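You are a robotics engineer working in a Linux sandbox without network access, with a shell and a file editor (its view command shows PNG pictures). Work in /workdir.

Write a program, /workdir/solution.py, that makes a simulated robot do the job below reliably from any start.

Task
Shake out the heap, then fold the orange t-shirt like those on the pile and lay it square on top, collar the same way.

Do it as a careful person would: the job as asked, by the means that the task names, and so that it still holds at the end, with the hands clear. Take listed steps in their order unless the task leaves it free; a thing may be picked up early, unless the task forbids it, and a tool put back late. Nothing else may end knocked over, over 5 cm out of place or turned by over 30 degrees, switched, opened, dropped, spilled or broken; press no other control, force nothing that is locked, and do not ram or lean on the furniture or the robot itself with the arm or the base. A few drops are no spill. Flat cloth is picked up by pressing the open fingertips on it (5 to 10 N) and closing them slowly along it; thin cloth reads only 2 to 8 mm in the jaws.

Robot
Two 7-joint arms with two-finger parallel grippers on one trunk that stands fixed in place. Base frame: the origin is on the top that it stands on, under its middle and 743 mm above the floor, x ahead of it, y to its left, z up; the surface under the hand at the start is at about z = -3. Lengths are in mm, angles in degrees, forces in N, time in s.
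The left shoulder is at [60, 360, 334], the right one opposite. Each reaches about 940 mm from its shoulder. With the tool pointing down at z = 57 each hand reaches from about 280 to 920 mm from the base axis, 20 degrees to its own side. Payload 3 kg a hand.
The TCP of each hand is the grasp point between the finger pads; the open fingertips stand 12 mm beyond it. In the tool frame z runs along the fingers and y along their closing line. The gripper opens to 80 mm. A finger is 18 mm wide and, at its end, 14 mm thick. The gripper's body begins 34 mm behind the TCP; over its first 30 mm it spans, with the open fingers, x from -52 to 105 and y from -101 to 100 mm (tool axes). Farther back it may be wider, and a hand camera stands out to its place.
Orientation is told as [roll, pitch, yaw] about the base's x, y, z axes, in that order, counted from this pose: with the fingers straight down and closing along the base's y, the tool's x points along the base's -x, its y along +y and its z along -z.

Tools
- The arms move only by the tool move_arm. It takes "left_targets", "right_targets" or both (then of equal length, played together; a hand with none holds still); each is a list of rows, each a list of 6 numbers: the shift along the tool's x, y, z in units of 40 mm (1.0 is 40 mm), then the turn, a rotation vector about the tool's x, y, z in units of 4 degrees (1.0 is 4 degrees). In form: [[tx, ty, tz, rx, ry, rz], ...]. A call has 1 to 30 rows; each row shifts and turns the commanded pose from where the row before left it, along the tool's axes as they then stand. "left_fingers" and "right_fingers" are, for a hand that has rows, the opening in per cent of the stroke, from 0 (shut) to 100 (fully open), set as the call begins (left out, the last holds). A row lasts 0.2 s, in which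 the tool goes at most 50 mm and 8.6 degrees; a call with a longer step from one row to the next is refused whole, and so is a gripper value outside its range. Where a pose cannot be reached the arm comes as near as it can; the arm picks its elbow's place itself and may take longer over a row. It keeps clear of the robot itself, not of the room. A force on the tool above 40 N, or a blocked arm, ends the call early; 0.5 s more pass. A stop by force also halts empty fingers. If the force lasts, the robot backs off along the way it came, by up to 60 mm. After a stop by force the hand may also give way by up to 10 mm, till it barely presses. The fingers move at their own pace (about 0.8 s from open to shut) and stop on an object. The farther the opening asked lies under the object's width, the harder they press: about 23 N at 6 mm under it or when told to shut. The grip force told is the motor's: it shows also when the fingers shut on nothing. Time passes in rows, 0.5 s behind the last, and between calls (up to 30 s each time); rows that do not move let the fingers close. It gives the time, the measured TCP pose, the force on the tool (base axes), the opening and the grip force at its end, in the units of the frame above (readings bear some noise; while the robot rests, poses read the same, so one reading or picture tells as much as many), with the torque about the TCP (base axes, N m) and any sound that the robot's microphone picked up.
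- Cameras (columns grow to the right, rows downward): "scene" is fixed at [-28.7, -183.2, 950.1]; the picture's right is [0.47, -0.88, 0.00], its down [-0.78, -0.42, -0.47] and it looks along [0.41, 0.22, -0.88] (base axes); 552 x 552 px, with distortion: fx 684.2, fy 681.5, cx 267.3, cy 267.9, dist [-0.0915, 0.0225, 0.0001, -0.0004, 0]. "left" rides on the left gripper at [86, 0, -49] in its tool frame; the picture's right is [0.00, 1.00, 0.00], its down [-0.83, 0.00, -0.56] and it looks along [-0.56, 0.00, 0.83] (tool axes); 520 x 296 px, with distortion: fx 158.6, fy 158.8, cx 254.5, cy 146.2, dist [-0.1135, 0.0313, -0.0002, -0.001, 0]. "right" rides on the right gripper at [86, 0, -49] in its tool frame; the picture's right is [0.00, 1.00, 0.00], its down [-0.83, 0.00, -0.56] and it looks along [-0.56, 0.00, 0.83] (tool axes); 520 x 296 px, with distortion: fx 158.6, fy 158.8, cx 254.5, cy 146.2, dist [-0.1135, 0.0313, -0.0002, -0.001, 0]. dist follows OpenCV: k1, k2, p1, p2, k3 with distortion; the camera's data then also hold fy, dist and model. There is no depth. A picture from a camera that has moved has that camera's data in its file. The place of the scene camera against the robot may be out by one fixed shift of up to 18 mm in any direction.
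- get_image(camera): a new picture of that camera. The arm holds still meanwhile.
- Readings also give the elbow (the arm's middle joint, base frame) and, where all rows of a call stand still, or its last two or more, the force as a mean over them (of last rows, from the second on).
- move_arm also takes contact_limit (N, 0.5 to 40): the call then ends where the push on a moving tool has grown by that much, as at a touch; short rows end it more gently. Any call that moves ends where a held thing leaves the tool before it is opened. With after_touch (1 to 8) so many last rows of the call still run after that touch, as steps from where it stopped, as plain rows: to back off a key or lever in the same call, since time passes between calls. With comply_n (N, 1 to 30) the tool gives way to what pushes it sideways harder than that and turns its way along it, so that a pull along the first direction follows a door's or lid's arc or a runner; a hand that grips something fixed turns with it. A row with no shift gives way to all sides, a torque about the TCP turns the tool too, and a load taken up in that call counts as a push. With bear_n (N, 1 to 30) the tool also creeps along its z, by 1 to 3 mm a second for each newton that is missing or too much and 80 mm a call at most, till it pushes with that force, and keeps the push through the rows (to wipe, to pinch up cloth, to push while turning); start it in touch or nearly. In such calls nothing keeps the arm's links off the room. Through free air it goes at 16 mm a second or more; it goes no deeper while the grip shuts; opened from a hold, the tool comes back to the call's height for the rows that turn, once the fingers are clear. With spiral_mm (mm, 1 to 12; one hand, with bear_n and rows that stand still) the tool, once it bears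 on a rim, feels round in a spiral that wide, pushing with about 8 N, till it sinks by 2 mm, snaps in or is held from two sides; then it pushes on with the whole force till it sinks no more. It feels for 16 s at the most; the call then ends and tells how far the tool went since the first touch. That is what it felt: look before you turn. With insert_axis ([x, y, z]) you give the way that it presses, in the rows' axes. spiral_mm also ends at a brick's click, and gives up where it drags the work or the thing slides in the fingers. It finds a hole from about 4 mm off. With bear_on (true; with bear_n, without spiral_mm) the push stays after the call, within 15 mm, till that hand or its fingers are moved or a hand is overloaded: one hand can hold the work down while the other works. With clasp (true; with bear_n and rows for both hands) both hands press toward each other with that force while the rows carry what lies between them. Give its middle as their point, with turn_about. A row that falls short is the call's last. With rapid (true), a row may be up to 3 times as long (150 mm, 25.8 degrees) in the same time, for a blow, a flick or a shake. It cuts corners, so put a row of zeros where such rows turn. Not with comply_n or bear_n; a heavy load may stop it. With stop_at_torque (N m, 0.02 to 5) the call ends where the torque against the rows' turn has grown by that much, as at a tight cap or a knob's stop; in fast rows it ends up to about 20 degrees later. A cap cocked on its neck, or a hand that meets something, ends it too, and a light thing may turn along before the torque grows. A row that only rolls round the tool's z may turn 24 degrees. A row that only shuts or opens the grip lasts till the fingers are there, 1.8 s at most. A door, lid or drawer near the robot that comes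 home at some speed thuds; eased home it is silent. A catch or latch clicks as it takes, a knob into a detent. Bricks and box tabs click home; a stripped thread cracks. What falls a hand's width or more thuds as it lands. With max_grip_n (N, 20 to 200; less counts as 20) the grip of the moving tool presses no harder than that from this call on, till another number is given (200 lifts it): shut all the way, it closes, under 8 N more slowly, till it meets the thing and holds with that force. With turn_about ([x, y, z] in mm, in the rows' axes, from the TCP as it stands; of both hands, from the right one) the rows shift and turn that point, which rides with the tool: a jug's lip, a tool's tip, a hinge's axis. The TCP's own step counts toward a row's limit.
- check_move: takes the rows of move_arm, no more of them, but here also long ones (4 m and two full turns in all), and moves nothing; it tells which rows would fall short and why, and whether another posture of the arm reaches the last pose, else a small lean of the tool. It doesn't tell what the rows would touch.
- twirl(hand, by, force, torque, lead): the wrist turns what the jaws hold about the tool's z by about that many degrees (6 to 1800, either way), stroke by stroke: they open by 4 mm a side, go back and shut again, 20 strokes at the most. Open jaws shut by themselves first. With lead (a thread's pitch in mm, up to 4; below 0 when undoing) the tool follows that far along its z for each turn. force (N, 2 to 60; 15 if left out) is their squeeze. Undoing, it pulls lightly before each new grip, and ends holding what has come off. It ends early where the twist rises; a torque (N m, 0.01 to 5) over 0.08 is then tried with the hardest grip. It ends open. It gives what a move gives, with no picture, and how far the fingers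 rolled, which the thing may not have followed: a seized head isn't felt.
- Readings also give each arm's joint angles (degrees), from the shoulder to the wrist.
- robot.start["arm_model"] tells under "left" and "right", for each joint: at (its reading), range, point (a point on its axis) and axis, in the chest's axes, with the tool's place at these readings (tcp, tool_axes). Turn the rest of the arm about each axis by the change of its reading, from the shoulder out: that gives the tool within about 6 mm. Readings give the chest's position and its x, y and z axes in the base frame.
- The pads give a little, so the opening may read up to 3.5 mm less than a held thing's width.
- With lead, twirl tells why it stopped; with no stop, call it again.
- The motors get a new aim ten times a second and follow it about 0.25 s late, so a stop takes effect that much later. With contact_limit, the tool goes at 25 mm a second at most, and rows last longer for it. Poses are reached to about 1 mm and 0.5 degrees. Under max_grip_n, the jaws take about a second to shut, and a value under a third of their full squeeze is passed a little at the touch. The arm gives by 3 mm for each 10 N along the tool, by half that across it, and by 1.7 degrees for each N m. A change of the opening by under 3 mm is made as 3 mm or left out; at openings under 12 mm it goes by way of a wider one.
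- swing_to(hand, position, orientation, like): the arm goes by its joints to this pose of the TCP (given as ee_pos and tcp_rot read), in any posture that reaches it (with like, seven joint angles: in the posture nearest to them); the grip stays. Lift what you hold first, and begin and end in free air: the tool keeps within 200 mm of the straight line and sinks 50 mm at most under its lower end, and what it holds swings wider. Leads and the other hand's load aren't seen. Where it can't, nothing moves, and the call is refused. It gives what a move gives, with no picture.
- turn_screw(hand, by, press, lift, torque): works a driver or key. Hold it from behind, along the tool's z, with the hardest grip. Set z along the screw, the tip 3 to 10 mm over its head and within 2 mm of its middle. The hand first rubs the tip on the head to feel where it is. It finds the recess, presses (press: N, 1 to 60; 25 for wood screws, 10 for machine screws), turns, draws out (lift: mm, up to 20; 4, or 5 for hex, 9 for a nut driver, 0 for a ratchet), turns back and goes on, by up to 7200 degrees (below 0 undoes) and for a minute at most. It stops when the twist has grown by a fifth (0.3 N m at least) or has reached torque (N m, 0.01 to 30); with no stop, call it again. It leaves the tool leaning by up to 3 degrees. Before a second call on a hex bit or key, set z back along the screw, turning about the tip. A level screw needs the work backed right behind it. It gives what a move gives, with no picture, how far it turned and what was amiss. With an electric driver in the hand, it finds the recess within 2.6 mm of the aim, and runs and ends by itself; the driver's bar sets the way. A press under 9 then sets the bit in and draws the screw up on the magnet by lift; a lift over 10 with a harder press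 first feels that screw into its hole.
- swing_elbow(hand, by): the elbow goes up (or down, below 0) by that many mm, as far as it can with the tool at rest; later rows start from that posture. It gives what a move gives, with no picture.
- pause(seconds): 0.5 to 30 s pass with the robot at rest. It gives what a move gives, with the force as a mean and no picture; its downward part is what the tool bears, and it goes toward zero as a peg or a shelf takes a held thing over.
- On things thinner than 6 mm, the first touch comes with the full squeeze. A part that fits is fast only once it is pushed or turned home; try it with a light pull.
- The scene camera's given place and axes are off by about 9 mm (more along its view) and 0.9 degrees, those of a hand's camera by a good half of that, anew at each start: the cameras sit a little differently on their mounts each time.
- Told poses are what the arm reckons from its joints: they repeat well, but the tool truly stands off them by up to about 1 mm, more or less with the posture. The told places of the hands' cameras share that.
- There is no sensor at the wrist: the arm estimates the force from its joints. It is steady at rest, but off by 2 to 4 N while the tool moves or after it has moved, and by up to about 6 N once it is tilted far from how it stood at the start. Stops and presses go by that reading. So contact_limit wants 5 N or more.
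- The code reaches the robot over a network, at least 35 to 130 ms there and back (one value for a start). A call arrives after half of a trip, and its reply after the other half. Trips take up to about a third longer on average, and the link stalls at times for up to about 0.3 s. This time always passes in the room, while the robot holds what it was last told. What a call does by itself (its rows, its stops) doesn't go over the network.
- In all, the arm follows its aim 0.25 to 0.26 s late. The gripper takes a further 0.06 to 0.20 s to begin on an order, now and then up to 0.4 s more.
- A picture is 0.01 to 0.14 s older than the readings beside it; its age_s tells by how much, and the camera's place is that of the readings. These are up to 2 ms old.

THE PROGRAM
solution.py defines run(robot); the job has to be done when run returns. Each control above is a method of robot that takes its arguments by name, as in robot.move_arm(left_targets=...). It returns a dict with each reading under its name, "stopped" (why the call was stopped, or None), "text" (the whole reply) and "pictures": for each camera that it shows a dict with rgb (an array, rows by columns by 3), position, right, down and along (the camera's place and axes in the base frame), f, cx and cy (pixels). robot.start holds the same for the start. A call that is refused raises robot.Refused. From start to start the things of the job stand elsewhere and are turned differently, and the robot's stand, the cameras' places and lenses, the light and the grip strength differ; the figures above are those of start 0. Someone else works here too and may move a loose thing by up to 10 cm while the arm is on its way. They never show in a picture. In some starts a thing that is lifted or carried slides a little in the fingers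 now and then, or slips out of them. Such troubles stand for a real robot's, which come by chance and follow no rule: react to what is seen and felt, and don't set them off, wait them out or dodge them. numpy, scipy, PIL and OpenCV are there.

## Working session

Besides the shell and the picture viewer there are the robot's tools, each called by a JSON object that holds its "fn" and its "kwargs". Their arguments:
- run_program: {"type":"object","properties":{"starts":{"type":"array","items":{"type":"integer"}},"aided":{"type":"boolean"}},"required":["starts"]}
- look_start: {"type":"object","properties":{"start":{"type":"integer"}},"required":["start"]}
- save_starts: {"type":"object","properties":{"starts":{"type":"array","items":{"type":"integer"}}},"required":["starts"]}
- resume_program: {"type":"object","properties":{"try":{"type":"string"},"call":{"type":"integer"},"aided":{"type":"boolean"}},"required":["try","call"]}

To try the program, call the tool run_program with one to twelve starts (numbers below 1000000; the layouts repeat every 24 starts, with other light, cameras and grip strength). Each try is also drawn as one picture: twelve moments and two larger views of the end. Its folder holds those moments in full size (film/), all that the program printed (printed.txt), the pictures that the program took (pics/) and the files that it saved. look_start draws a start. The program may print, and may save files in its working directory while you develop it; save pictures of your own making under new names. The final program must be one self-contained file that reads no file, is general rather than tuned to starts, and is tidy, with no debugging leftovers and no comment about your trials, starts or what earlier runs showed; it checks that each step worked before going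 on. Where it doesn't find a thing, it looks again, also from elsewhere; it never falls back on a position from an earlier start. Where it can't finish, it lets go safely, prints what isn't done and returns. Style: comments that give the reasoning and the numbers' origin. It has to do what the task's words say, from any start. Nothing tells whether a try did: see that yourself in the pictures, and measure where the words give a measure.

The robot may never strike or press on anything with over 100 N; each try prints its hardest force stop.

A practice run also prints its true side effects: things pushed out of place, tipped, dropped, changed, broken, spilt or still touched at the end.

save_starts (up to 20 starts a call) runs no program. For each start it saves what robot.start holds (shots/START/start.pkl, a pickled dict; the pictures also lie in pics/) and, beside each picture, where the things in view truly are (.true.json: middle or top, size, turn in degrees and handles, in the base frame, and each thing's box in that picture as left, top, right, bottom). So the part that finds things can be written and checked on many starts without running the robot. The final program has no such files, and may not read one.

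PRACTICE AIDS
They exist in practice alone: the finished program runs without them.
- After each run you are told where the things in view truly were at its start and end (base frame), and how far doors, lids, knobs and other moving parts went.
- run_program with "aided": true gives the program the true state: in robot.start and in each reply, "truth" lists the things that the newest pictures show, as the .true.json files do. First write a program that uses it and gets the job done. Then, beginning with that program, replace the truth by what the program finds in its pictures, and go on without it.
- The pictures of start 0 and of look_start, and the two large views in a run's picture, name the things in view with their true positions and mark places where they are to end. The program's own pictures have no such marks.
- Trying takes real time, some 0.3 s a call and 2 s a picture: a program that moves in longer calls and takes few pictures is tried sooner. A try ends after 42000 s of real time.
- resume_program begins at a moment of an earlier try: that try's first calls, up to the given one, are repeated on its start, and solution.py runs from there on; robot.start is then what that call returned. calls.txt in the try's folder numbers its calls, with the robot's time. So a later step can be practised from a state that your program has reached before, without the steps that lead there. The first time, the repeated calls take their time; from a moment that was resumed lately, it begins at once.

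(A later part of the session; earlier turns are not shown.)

View /workdir/view/a.jpg

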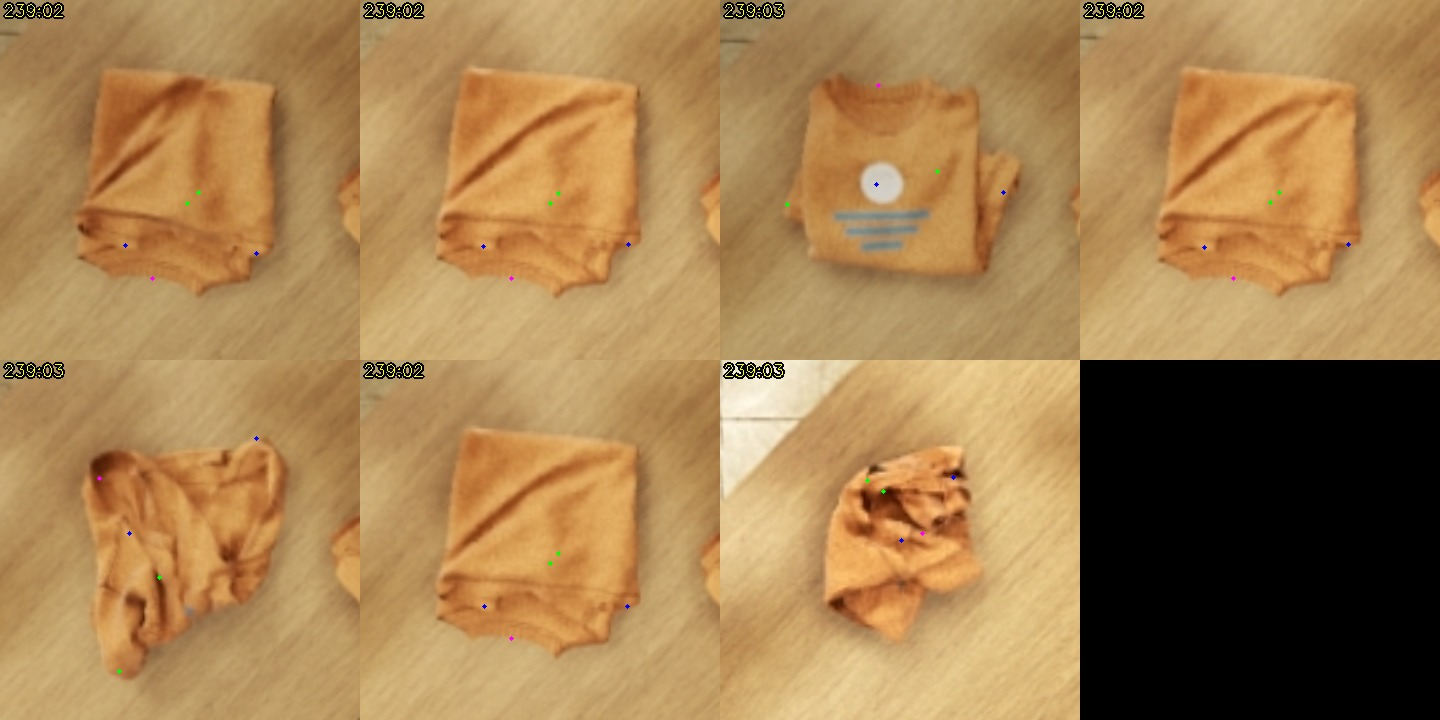

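```bash
cd /workdir && python3 -c "
import cv2,numpy as np,glob
a=cv2.imread('runs/015_start239/film.png')[600:]
s=[cv2.resize(cv2.imread(f),(640,364)) for f in sorted(glob.glob('runs/015_start239/snap*hang*'))]
cv2.imwrite('view/a.jpg',np.vstack([a,np.hstack(s)]))"; grep FAIL runs/015_start239/log.txt | sed 's/| left_tcp.*chest axes//' | cut -c1-500
```

```text
[1024s] FAIL the left hand fell short of its aim {'right': array([211.5,  -0.4, 133.7,  54. ,   0. , -15. ]), 'left': array([ 321.4,  150.9,  133.7, -126. ,    0. ,   15. ])} t: 299.8 | left_ee_pos: [320.9, 151.3, 94.4] : [[1.0, 0.0, 0.0], [0.0, 1.0, 0.0], [0.0, 0.0, 1.0]]
```

View /workdir/view/a.jpg

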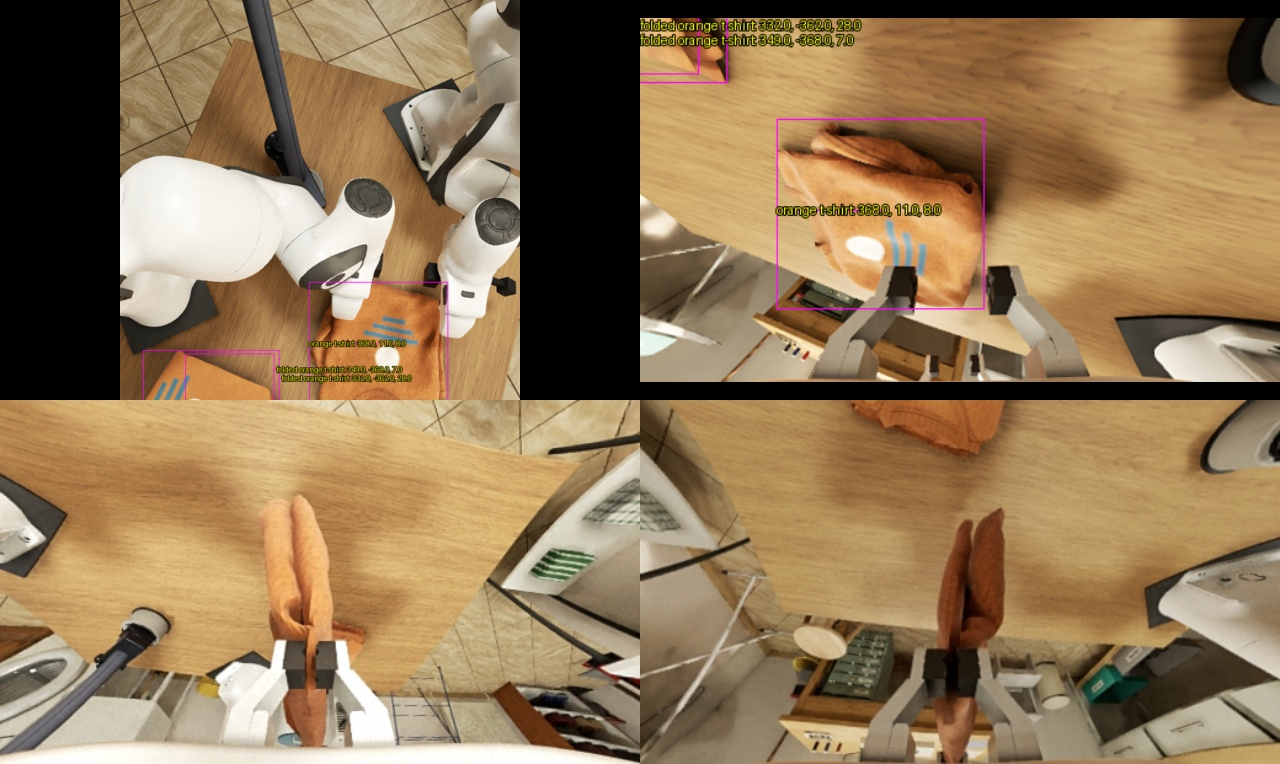

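```bash
cd /workdir
python3 - <<'E'
s=open('/workdir/dev/e6.py').read(); s=s[:s.index('def fold2(')]
open('/workdir/dev/e8.py','w').write(s+'''def one(job,xy,z,an,tilt=0,only=None):
    xy=np.array(xy,float); an=an+0*xy[:,0]
    P=[(margin_parked(x),x) for x in manned(hold(np.stack([xy,xy],1),job.table_z+12+np.array(z)+0*an,an,tilt+0*an),1)]
    log('one',np.round([p[0] for p in P])); return job.get_ready([p for p in P if not only or only in p[1]])
def view(job,at,name):
    job.arms.travel({'left':PARKED['left'],'right':pose(np.array(at)+(70,0),330,0,15)}); job.arms.stay(['right'],80)
    job.views=[View(job.picture('right'),job.cameras['right'])]; dump(job)
def run(robot):
    job=Job(robot); a=job.arms; restore(job,'014_start239/look04.pkl'); v=int(os.getcwd().split('/')[-1][:3])-19 if 'runs' in os.getcwd() else int(os.environ['V'])
    PARKED['right']=pose((100,-760),400,-80)
    try:
        job.views=[View(job.picture(h),job.cameras[h]) for h in HANDS]; cloth=find_cloth(job.views,job.table,job.table_z,job.pile); dump(job); x=heading(174)
        pile=Frame((332,-362),38)
        goal,head=((215,-95),-52) if v<2 else ((385,60),-90)
        if v<2: goal=pile.to_base((20,107+122+35))
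        ah=heading(head); off=30
        ways=one(job,[cloth.middle-off*x,(cloth.middle+goal)/2+off*ah+(40,0),goal+off*ah],8,np.array([-6,(head-6)/2,head])+90); h,w=next(iter(ways.items()))
        a.follow({h:raised(w[0],25)},GENTLE,80); a.touch({h:raised(w[0],-15)}); w[:,2]=a.pose(h)[2]-1
        a.follow(ways,GENTLE); snap(job,ways,'widepress'); a.follow({h:raised(w[-1],110)},CALM)
        cloth=job.look(goal)
        e=np.array(goal)+122*ah; bite,o=28,40; up=(42+15,42+65,42+25)[v]
        far=(235,235,330)[v]
        ways=one(job,[e-(bite-o/2)*ah,e-25*ah,e+100*ah,e+(far-60)*ah,e+(far-30)*ah],[8,up,up,42+18,42+14],head,np.array([0,0,5,18,20]),'left' if v<2 else 'right'); h,w=next(iter(ways.items()))
        pinch2(job,ways,o,22,-ah*.5,'climb'); a.follow({h:w[1:3]},GENTLE); snap(job,ways,'wide')
        a.follow({h:w[3:]},GENTLE); snap(job,ways,'wide'); job.release(ways,ah,36); view(job,pile.origin,'end')
    except Exception as e:
        log(traceback.format_exc()); print(repr(e))
''')
E
bash dev/build.sh dev/hook.py dev/e8.py && for v in 0 2; do V=$v LOOK=014_start239/look04.pkl python3 dev/fake.py 23; grep one /tmp/f_start23/log.txt | grep -v None; done
```

```text
23 0.7
[0s] one [ 38. -24. -38.  38.]
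[1s] one [ 37. -13. -75.  21.]
23 0.7
[0s] one [108. 108. -97. -74.]
[1s] one [68. 37. 37. 68.]
```

```bash
cd /workdir && wc -l src/*.py dev/*.py && cat dev/e8.py
```

```text
   119 src/10_base.py
   218 src/20_arms.py
   197 src/30_vision.py
   149 src/35_shirt.py
   168 src/40_plan.py
   211 src/50_job.py
    18 dev/col.py
    19 dev/e1.py
    50 dev/e2.py
    22 dev/e3.py
    19 dev/e4.py
    40 dev/e5.py
    49 dev/e6.py
    43 dev/e7.py
    35 dev/e8.py
     5 dev/ed.py
    38 dev/fake.py
    25 dev/fing.py
    27 dev/geo.py
    54 dev/hook.py
    60 dev/lib0.py
    20 dev/mos.py
    10 dev/pw.py
    10 dev/rows.py
    22 dev/sheet.py
    40 dev/show.py
     9 dev/snaps.py
  1062 dev/sol.py
     9 dev/st.py
    27 dev/t1.py
    25 dev/t2.py
    26 dev/t3.py
    11 dev/t4.py
    17 dev/t5.py
    17 dev/t6.py
     7 dev/t7.py
    31 dev/t8.py
     7 dev/t9.py
    17 dev/tile.py
  2933 total
def edge_point(cloth,start,direction):
    s=start+np.arange(0,400,1.)[:,None]*direction; d=cloth.grid.sample(cloth.depth,s); return s[np.argmax(d<0)]
def pinch2(job,ways,opening,thickness,ahead,name):
    arms=job.arms
    above=lambda height:{h:raised(w[0],job.table_z+FINGERTIP+height-w[0,2]) for h,w in ways.items()}
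    arms.follow(above(thickness+4),GENTLE,opening); arms.touch(above(-14)); pass
    arms.follow({h:arms.pose(h)+np.append(opening/2*ahead,[0,0,0,0]) for h in ways},30,0,max_grip_n=20)
    arms.stay(ways); snap(job,ways,name+'1'); job.check_grip(ways)
def one(job,xy,z,an,tilt=0,only=None):
    xy=np.array(xy,float); an=an+0*xy[:,0]
    P=[(margin_parked(x),x) for x in manned(hold(np.stack([xy,xy],1),job.table_z+12+np.array(z)+0*an,an,tilt+0*an),1)]
    log('one',np.round([p[0] for p in P])); return job.get_ready([p for p in P if not only or only in p[1]])
def view(job,at,name):
    job.arms.travel({'left':PARKED['left'],'right':pose(np.array(at)+(70,0),330,0,15)}); job.arms.stay(['right'],80)
    job.views=[View(job.picture('right'),job.cameras['right'])]; dump(job)
def run(robot):
    job=Job(robot); a=job.arms; restore(job,'014_start239/look04.pkl'); v=int(os.getcwd().split('/')[-1][:3])-19 if 'runs' in os.getcwd() else int(os.environ['V'])
    PARKED['right']=pose((100,-760),400,-80)
    try:
        job.views=[View(job.picture(h),job.cameras[h]) for h in HANDS]; cloth=find_cloth(job.views,job.table,job.table_z,job.pile); dump(job); x=heading(174)
        pile=Frame((332,-362),38)
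        goal,head=((215,-95),-52) if v<2 else ((385,60),-90)
        if v<2: goal=pile.to_base((20,107+122+35))
        ah=heading(head); off=30
        ways=one(job,[cloth.middle-off*x,(cloth.middle+goal)/2+off*ah+(40,0),goal+off*ah],8,np.array([-6,(head-6)/2,head])+90); h,w=next(iter(ways.items()))
        a.follow({h:raised(w[0],25)},GENTLE,80); a.touch({h:raised(w[0],-15)}); w[:,2]=a.pose(h)[2]-1
        a.follow(ways,GENTLE); snap(job,ways,'widepress'); a.follow({h:raised(w[-1],110)},CALM)
        cloth=job.look(goal)
        e=np.array(goal)+122*ah; bite,o=28,40; up=(42+15,42+65,42+25)[v]
        far=(235,235,330)[v]
        ways=one(job,[e-(bite-o/2)*ah,e-25*ah,e+100*ah,e+(far-60)*ah,e+(far-30)*ah],[8,up,up,42+18,42+14],head,np.array([0,0,5,18,20]),'left' if v<2 else 'right'); h,w=next(iter(ways.items()))
        pinch2(job,ways,o,22,-ah*.5,'climb'); a.follow({h:w[1:3]},GENTLE); snap(job,ways,'wide')
        a.follow({h:w[3:]},GENTLE); snap(job,ways,'wide'); job.release(ways,ah,36); view(job,pile.origin,'end')
    except Exception as e:
        log(traceback.format_exc()); print(repr(e))
```

```bash
cd /workdir && cat src/10_base.py src/20_arms.py
```

```text
"""Shake out a crumpled t-shirt, fold it like those on the pile and lay it on top.

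Lengths are in mm, angles in degrees, forces in N; places are in the base frame.
"""
import functools
import itertools

import cv2
import numpy as np
from scipy import ndimage, optimize
from scipy.spatial import cKDTree
from scipy.spatial.transform import Rotation

HANDS = ("left", "right")
SIDE = {"left": 1, "right": -1}
OTHER = {"left": "right", "right": "left"}


class Trouble(Exception):
    """A step did not work; the job looks at the shirt again and goes on from there."""


# ---------------------------------------------------------------- plane geometry

def norm(v):
    return np.linalg.norm(v, axis=-1)


def unit(v):
    v = np.asarray(v, float)
    return v / np.maximum(norm(v), 1e-9)[..., None]


def heading(angle):
    return np.stack([np.cos(np.radians(angle)), np.sin(np.radians(angle))], -1)


def angle_of(v):
    return np.degrees(np.arctan2(v[..., 1], v[..., 0]))


def wrap(angle):
    return (angle + 180) % 360 - 180


def left_of(v):
    return np.stack([-v[..., 1], v[..., 0]], -1)


def box(x0, x1, y0, y1):
    return np.array([[x0, y0], [x1, y0], [x1, y1], [x0, y1]], float)


def outline_points(polygon, spacing):
    """Points at even spacing round a closed polygon."""
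    ring = np.vstack([polygon, polygon[:1]])
    run = np.concatenate([[0], np.cumsum(norm(np.diff(ring, axis=0)))])
    marks = np.arange(0, run[-1], spacing)
    return np.stack([np.interp(marks, run, ring[:, k]) for k in (0, 1)], -1)


class Frame:
    """A place and heading on the table. For a shirt, x runs from hem to collar."""

    def __init__(self, origin, angle):
        self.origin, self.angle = np.array(origin, float), float(angle)
        self.x = heading(angle)
        self.y = left_of(self.x)

    def to_base(self, local):
        return self.origin + np.asarray(local, float) @ np.array([self.x, self.y])

    def to_local(self, xy):
        return (np.asarray(xy, float) - self.origin) @ np.array([self.x, self.y]).T


class Grid:
    """A square top-down map; rows run along the base's x, columns along its y."""

    def __init__(self, centre, reach, cell):
        self.cell = cell
        self.corner = np.asarray(centre, float) - reach
        self.shape = (int(2 * reach / cell) + 1,) * 2
        self.xy = self.corner + cell * np.moveaxis(np.indices(self.shape), 0, -1)

    def index(self, xy):
        return (np.asarray(xy, float) - self.corner) / self.cell

    def sample(self, values, xy):
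        where = np.moveaxis(self.index(np.atleast_2d(xy)), -1, 0)
        return ndimage.map_coordinates(values, where, order=1, mode="nearest", output=float)

    def fill(self, *polygons):
        mask = np.zeros(self.shape, np.uint8)
        for polygon in polygons:
            cv2.fillPoly(mask, [np.int32(self.index(polygon)[:, ::-1] * 16)], 1, shift=4)
        return mask > 0

    def depth_in(self, mask):
        """Distance to the mask's edge: positive inside it, negative outside."""
        inside, outside = (cv2.distanceTransform(np.uint8(m), cv2.DIST_L2, 5) for m in (mask, ~mask))
        return np.where(mask, inside - 0.5, 0.5 - outside) * self.cell

    def outline(self, mask):
        rings = cv2.findContours(np.uint8(mask), cv2.RETR_EXTERNAL, cv2.CHAIN_APPROX_NONE)[0]
        return self.corner + self.cell * max(rings, key=cv2.contourArea)[:, 0, ::-1]


def largest_part(mask):
    labels, count = ndimage.label(mask)
    return labels == 1 + np.bincount(labels.ravel())[1:].argmax() if count else mask


def opened(mask, size):
    """The mask without what is thinner than size cells."""
    disc = cv2.getStructuringElement(cv2.MORPH_ELLIPSE, (size, size))
    return cv2.morphologyEx(np.uint8(mask), cv2.MORPH_OPEN, disc) > 0


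# ---------------------------------------------------------------- the arms' shape and reach

# A pose is [x, y, z, yaw, pitch, roll] of the TCP. At yaw 0 the fingers close along y and the
# camera is on the -x side; a positive pitch leans the hand away from its camera. A way is an
# array of poses, and "ways" holds one for each hand that moves.
SHOULDER = {hand: np.array([60.0, 360 * SIDE[hand], 334]) for hand in HANDS}
UPPER_ARM, FOREARM, WRIST_OFFSET, HAND_LENGTH = 327, 393, 88, 207     # from the arm model
WRIST_SPAN = (210, 712)           # shoulder to wrist, with the elbow at the ends of its range
JOINT_RANGE = 164                 # of the first and the last joint, either way from its middle
FINGERTIP = 12                    # beyond the TCP
STROKE = 80
UP = np.array([0, 0, 1.0])

# Balls [x, y, z, radius] that cover a hand (tool frame) and the mast between the arms.
HAND_BALLS = np.array([[0, 0, -5, 35], [0, -65, -70, 45], [0, 65, -70, 45], [0, 0, -70, 52],
                       [80, 0, -60, 35], [0, 0, -140, 55], [0, 0, -220, 60]], float)
MAST_BALLS = np.array([[0, 0, 25, 45], [30, 0, 100, 30], [-25, 0, 100, 30], [-80, 0, 100, 30]]
                      + [[-0.2 * (z - 110), 0, z, 30] for z in range(170, 900, 60)], float)


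def pose(xy, z, yaw, pitch=0, roll=0):
    xy = np.asarray(xy, float)
    return np.stack(np.broadcast_arrays(xy[..., 0], xy[..., 1], z, yaw, pitch, roll), -1)


def raised(poses, by):
    return poses + np.array([0, 0, by, 0, 0, 0])


def tool_axes(poses):
    turns = Rotation.from_euler("ZYX", poses.reshape(-1, 6)[:, 3:], degrees=True)
    return (turns.as_matrix() * [-1, 1, -1]).reshape(poses.shape[:-1] + (3, 3))


def bearing(hand, poses):
    return angle_of(poses[..., :2] - SHOULDER[hand][:2])


def wrist_turn(hand, poses):
    """How far the last joint stands from the middle of its range, which is at -45."""
    return poses[..., 3] - bearing(hand, poses) + 45 * SIDE[hand]


def unwound(hand, way):
    """The way with whole turns taken off its yaw, so that it begins in the wrist's range."""
    way = np.array(way, float, ndmin=2)
    way[..., 3] -= 360 * np.round(wrist_turn(hand, way[..., :1, :]) / 360)
    return way


def leaned(hand, way):
    """The way with the hand leant about its closing line, where upright it would barely reach."""
    radius = norm(way[..., :2] - SHOULDER[hand][:2]) - WRIST_OFFSET
    height = way[..., 2] + HAND_LENGTH - SHOULDER[hand][2]
    least = np.sqrt(np.maximum((WRIST_SPAN[0] + 30) ** 2 - np.maximum(height, 0) ** 2, 0))
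    most = np.sqrt(np.maximum((WRIST_SPAN[1] - 25) ** 2 - height ** 2, 0))
    outward = np.cos(np.radians(way[..., 3] - bearing(hand, way)))
    lean = (np.clip(radius, least, most) - radius) / HAND_LENGTH * outward / np.maximum(outward ** 2, 0.3)
    # Leant farther, the camera or the hand's body would come near the table.
    return pose(way[..., :2], way[..., 2], way[..., 3], np.clip(np.degrees(lean), -14, 25), way[..., 5])


def elbow_and_wrist(hand, poses):
    """Where they stand with the elbow up."""
    along_tool, shoulder = tool_axes(poses)[..., 2], SHOULDER[hand]
    flange = poses[..., :3] - HAND_LENGTH * along_tool
    back = (shoulder - flange) * [1, 1, 0]
    wrist = flange + WRIST_OFFSET * unit(back - along_tool * (back * along_tool).sum(-1, keepdims=True))
    span, out = norm(wrist - shoulder)[..., None], unit(wrist - shoulder)
    foot = (span ** 2 + UPPER_ARM ** 2 - FOREARM ** 2) / (2 * span)
    rise = np.sqrt(np.maximum(UPPER_ARM ** 2 - foot ** 2, 0))
    return shoulder + foot * out + rise * unit(UP - out * out[..., 2:]), wrist


def arm_shape(hand, poses):
    """Balls that cover the arm, and how far it is from its joints' ends."""
    axes, shoulder = tool_axes(poses), SHOULDER[hand]
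    elbow, wrist = elbow_and_wrist(hand, poses)
    balls = [(poses[..., :3] + axes @ ball[:3], ball[3]) for ball in HAND_BALLS]
    balls += [(wrist + share * (elbow - wrist), 70) for share in (0, 0.25, 0.5, 0.75)]
    balls += [(elbow + share * (shoulder - elbow), 112) for share in (0, 0.5, 1)]
    balls += [(np.broadcast_to(shoulder - drop * UP, elbow.shape), 100) for drop in (140, 280)]
    turn = np.maximum(abs(wrist_turn(hand, poses)), abs(bearing(hand, poses)))
    # A hand that is low has to come down past the shoulder's height, where the span is least.
    least_span = norm(np.maximum(wrist - shoulder, [-np.inf, -np.inf, 0]))
    slack = np.min([least_span - WRIST_SPAN[0], WRIST_SPAN[1] - norm(wrist - shoulder),
                    4 * (JOINT_RANGE - 3 - turn)], axis=0)          # a degree counts as 4 mm
    return (np.stack([b[0] for b in balls], -2), np.array([b[1] for b in balls])), slack


def gap(first, second):
    """The least distance between two sets of balls."""
    a, b = np.float32(first[0]), np.float32(second[0])
    squares = (a * a).sum(-1)[..., None] + (b * b).sum(-1)[..., None, :] - 2 * a @ np.swapaxes(b, -1, -2)
    return (np.sqrt(np.abs(squares)) - np.float32(first[1][:, None] + second[1])).min((-1, -2))


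def margin(ways):
    """How far the arms keep from their joints' ends, the mast and each other along the ways."""
    shapes, slacks = zip(*(arm_shape(hand, way) for hand, way in ways.items()))
    gaps = [gap(shape, (MAST_BALLS[:, :3], MAST_BALLS[:, 3])) for shape in shapes]
    gaps += [gap((at[..., :7, :], radii[:7]), (at[..., -4:, :], radii[-4:])) for at, radii in shapes]
    gaps += [gap(*shapes)] if len(shapes) == 2 else []
    return functools.reduce(np.minimum, gaps + list(slacks)).min(-1)


def posture(hand, goal):
    """The joint angles for a pose with the elbow up and the wrist not wound round."""
    toward, side = bearing(hand, goal), SIDE[hand]
    elbow, wrist = elbow_and_wrist(hand, goal)
    upper, fore, tool = (np.degrees(np.arctan2(link[:2] @ heading(toward), link[2]))
                         for link in (elbow - SHOULDER[hand], wrist - elbow, -tool_axes(goal)[:, 2]))
    upper, fore = upper - 14.6, fore % 360 + 12.1       # the elbow joint lies off both links' axes
    return np.array([-side * toward, upper, 0, fore - upper, 0, 180 + tool - fore, side * (goal[3] - toward)]).tolist()


# ---------------------------------------------------------------- moving

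PARKED = {hand: pose((400, 480 * SIDE[hand]), 400, 0) for hand in HANDS}
ROW_TIME = 0.2
BRISK, CALM, GENTLE, CREEP = 235, 150, 80, 8      # speeds in mm/s
EMPTY_JAWS = 1.2                          # cloth reads 2 mm or more


class Arms:
    """Both arms, moved through poses in the base frame."""

    def __init__(self, robot):
        self.robot, self.reading = robot, robot.start

    def pose(self, hand):
        return unwound(hand, [*self.reading[hand + "_ee_pos"], *self.reading[hand + "_tcp_rot"][::-1]])[0]

    def force(self, hand):
        return np.array(self.reading[hand + "_contact_force"])

    def opening(self, hand):
        return self.reading[hand + "_gripper_width"]

    def rows(self, hand, way):
        """The tool's own steps that lead from where it is through these poses."""
        way = np.vstack([self.pose(hand), way])
        axes = tool_axes(way)
        shifts = np.einsum("nij,ni->nj", axes[:-1], np.diff(way[:, :3], axis=0))
        turns = Rotation.from_matrix(np.swapaxes(axes[:-1], 1, 2) @ axes[1:]).as_rotvec(degrees=True)
        return np.hstack([shifts / 40, turns / 4]).round(5).tolist()

    def play(self, rows, opening=None, **options):
        """Run rows of any number. Gives the reason of a stop, if contact_limit asks for one."""
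        for first in range(0, max(map(len, rows.values())), 30):
            call = {hand + "_targets": steps[first:first + 30] for hand, steps in rows.items()}
            if opening is not None:
                call.update({hand + "_fingers": 100 * opening / STROKE for hand in rows})
            try:
                self.reading = self.robot.move_arm(**call, **options)
            except self.robot.Refused as refusal:
                raise Trouble(f"a move was refused: {refusal}")
            if self.reading["stopped"]:
                if "contact_limit" in options:
                    return self.reading["stopped"]
                raise Trouble(self.reading["stopped"])

    def stay(self, hands, opening=None, **options):
        """Come to rest, or let the fingers go to an opening."""
        self.play({hand: [[0] * 6] for hand in hands}, opening, **options)

    def follow(self, ways, speeds=BRISK, opening=None, **options):
        """Go straight from pose to pose, all hands in step, with a speed for each leg or for all."""
        ways = {hand: np.vstack([self.pose(hand), way]) for hand, way in ways.items()}
        legs = np.array([np.diff(way, axis=0) for way in ways.values()])
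        # A row may turn by a degree for each 6 mm that it may go.
        lengths = np.maximum(norm(legs[..., :3]), 6 * norm(legs[..., 3:])).max(0)
        counts = np.maximum(np.ceil(lengths / (ROW_TIME * np.asarray(speeds))), 1).astype(int)
        marks = np.concatenate([leg + np.arange(1, n + 1) / n for leg, n in enumerate(counts)])
        rows = {hand: self.rows(hand, np.transpose([np.interp(marks, range(len(way)), v) for v in way.T]))
                for hand, way in ways.items()}
        stop = self.play(rows, opening, **options)
        for hand, way in ways.items():
            if not stop and norm(self.pose(hand)[:3] - way[-1, :3]) > 30:
                raise Trouble(f"the {hand} hand fell short of its aim")
        return stop

    def can_follow(self, ways):
        try:
            reply = self.robot.check_move(**{hand + "_targets": self.rows(hand, way) for hand, way in ways.items()})
        except self.robot.Refused:
            return False
        return reply["text"].startswith("every row is in reach")

    def touch(self, goals):
        """Lower each hand toward its pose till it barely presses on something."""
        while goals and (stop := self.follow(goals, CREEP, contact_limit=6)):
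            goals = {hand: goal for hand, goal in goals.items() if f"({OTHER[hand]} hand)" in stop}

    def swing(self, hand, goal):
        try:
            self.reading = self.robot.swing_to(hand=hand, position=goal[:3].tolist(), like=posture(hand, goal),
                                               orientation=wrap(goal[:2:-1]).tolist())
        except self.robot.Refused as refusal:
            log('SWING', hand, goal, refusal)
            return False
        log('swing', hand, goal, self.reading['t'], self.reading[hand + '_joint angles'], self.reading['stopped'])
        return not self.reading["stopped"]

    def travel(self, goals):
        """Swing empty hands to these poses, which also brings the elbows back up."""
        due = {hand: unwound(hand, goal)[0] for hand, goal in goals.items()}
        for aside in (None, None, *HANDS, None):
            if aside in due:
                self.swing(aside, PARKED[aside])
            for hand in sorted(due, key=lambda hand: hand == aside):
                if norm(self.pose(hand) - due[hand]) < 5 or self.swing(hand, due[hand]):
                    del due[hand]
            if not due:
                return
        raise Trouble("the arms are in each other's way")
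```

{"fn": "resume_program", "kwargs": {"try": "014_start239", "call": 133, "aided": true}}

```text
start 239: the program ran to its end; ended at 303 s after 33 calls; force stops 0; side effects: none; picture: runs/019_start239/film.png
truly, at the start (base frame, mm): orange t-shirt middle [167.0, 23.0, 32.0], its own corners (two of the hem, then the upper outer ends) [[230.0, 4.0, -2.0], [160.0, -2.0, -2.0], [95.0, 93.0, 1.0], [170.0, 67.0, -2.0]], the middle of its top edge [174.0, 53.0, 65.0], 17% lying open; folded orange t-shirt middle [332.0, -362.0, 28.0], turned -52.0 degrees; folded orange t-shirt middle [349.0, -368.0, 7.0], turned -55.0 degrees
truly, at the end (base frame, mm): orange t-shirt middle [334.0, -327.0, 42.0], its own corners (two of the hem, then the upper outer ends) [[308.0, -238.0, 3.0], [195.0, -345.0, 14.0], [295.0, -334.0, 50.0], [286.0, -314.0, 59.0]], the middle of its top edge [257.0, -234.0, -2.0], 27% lying open; folded orange t-shirt middle [362.0, -406.0, 28.0], turned -57.0 degrees
```

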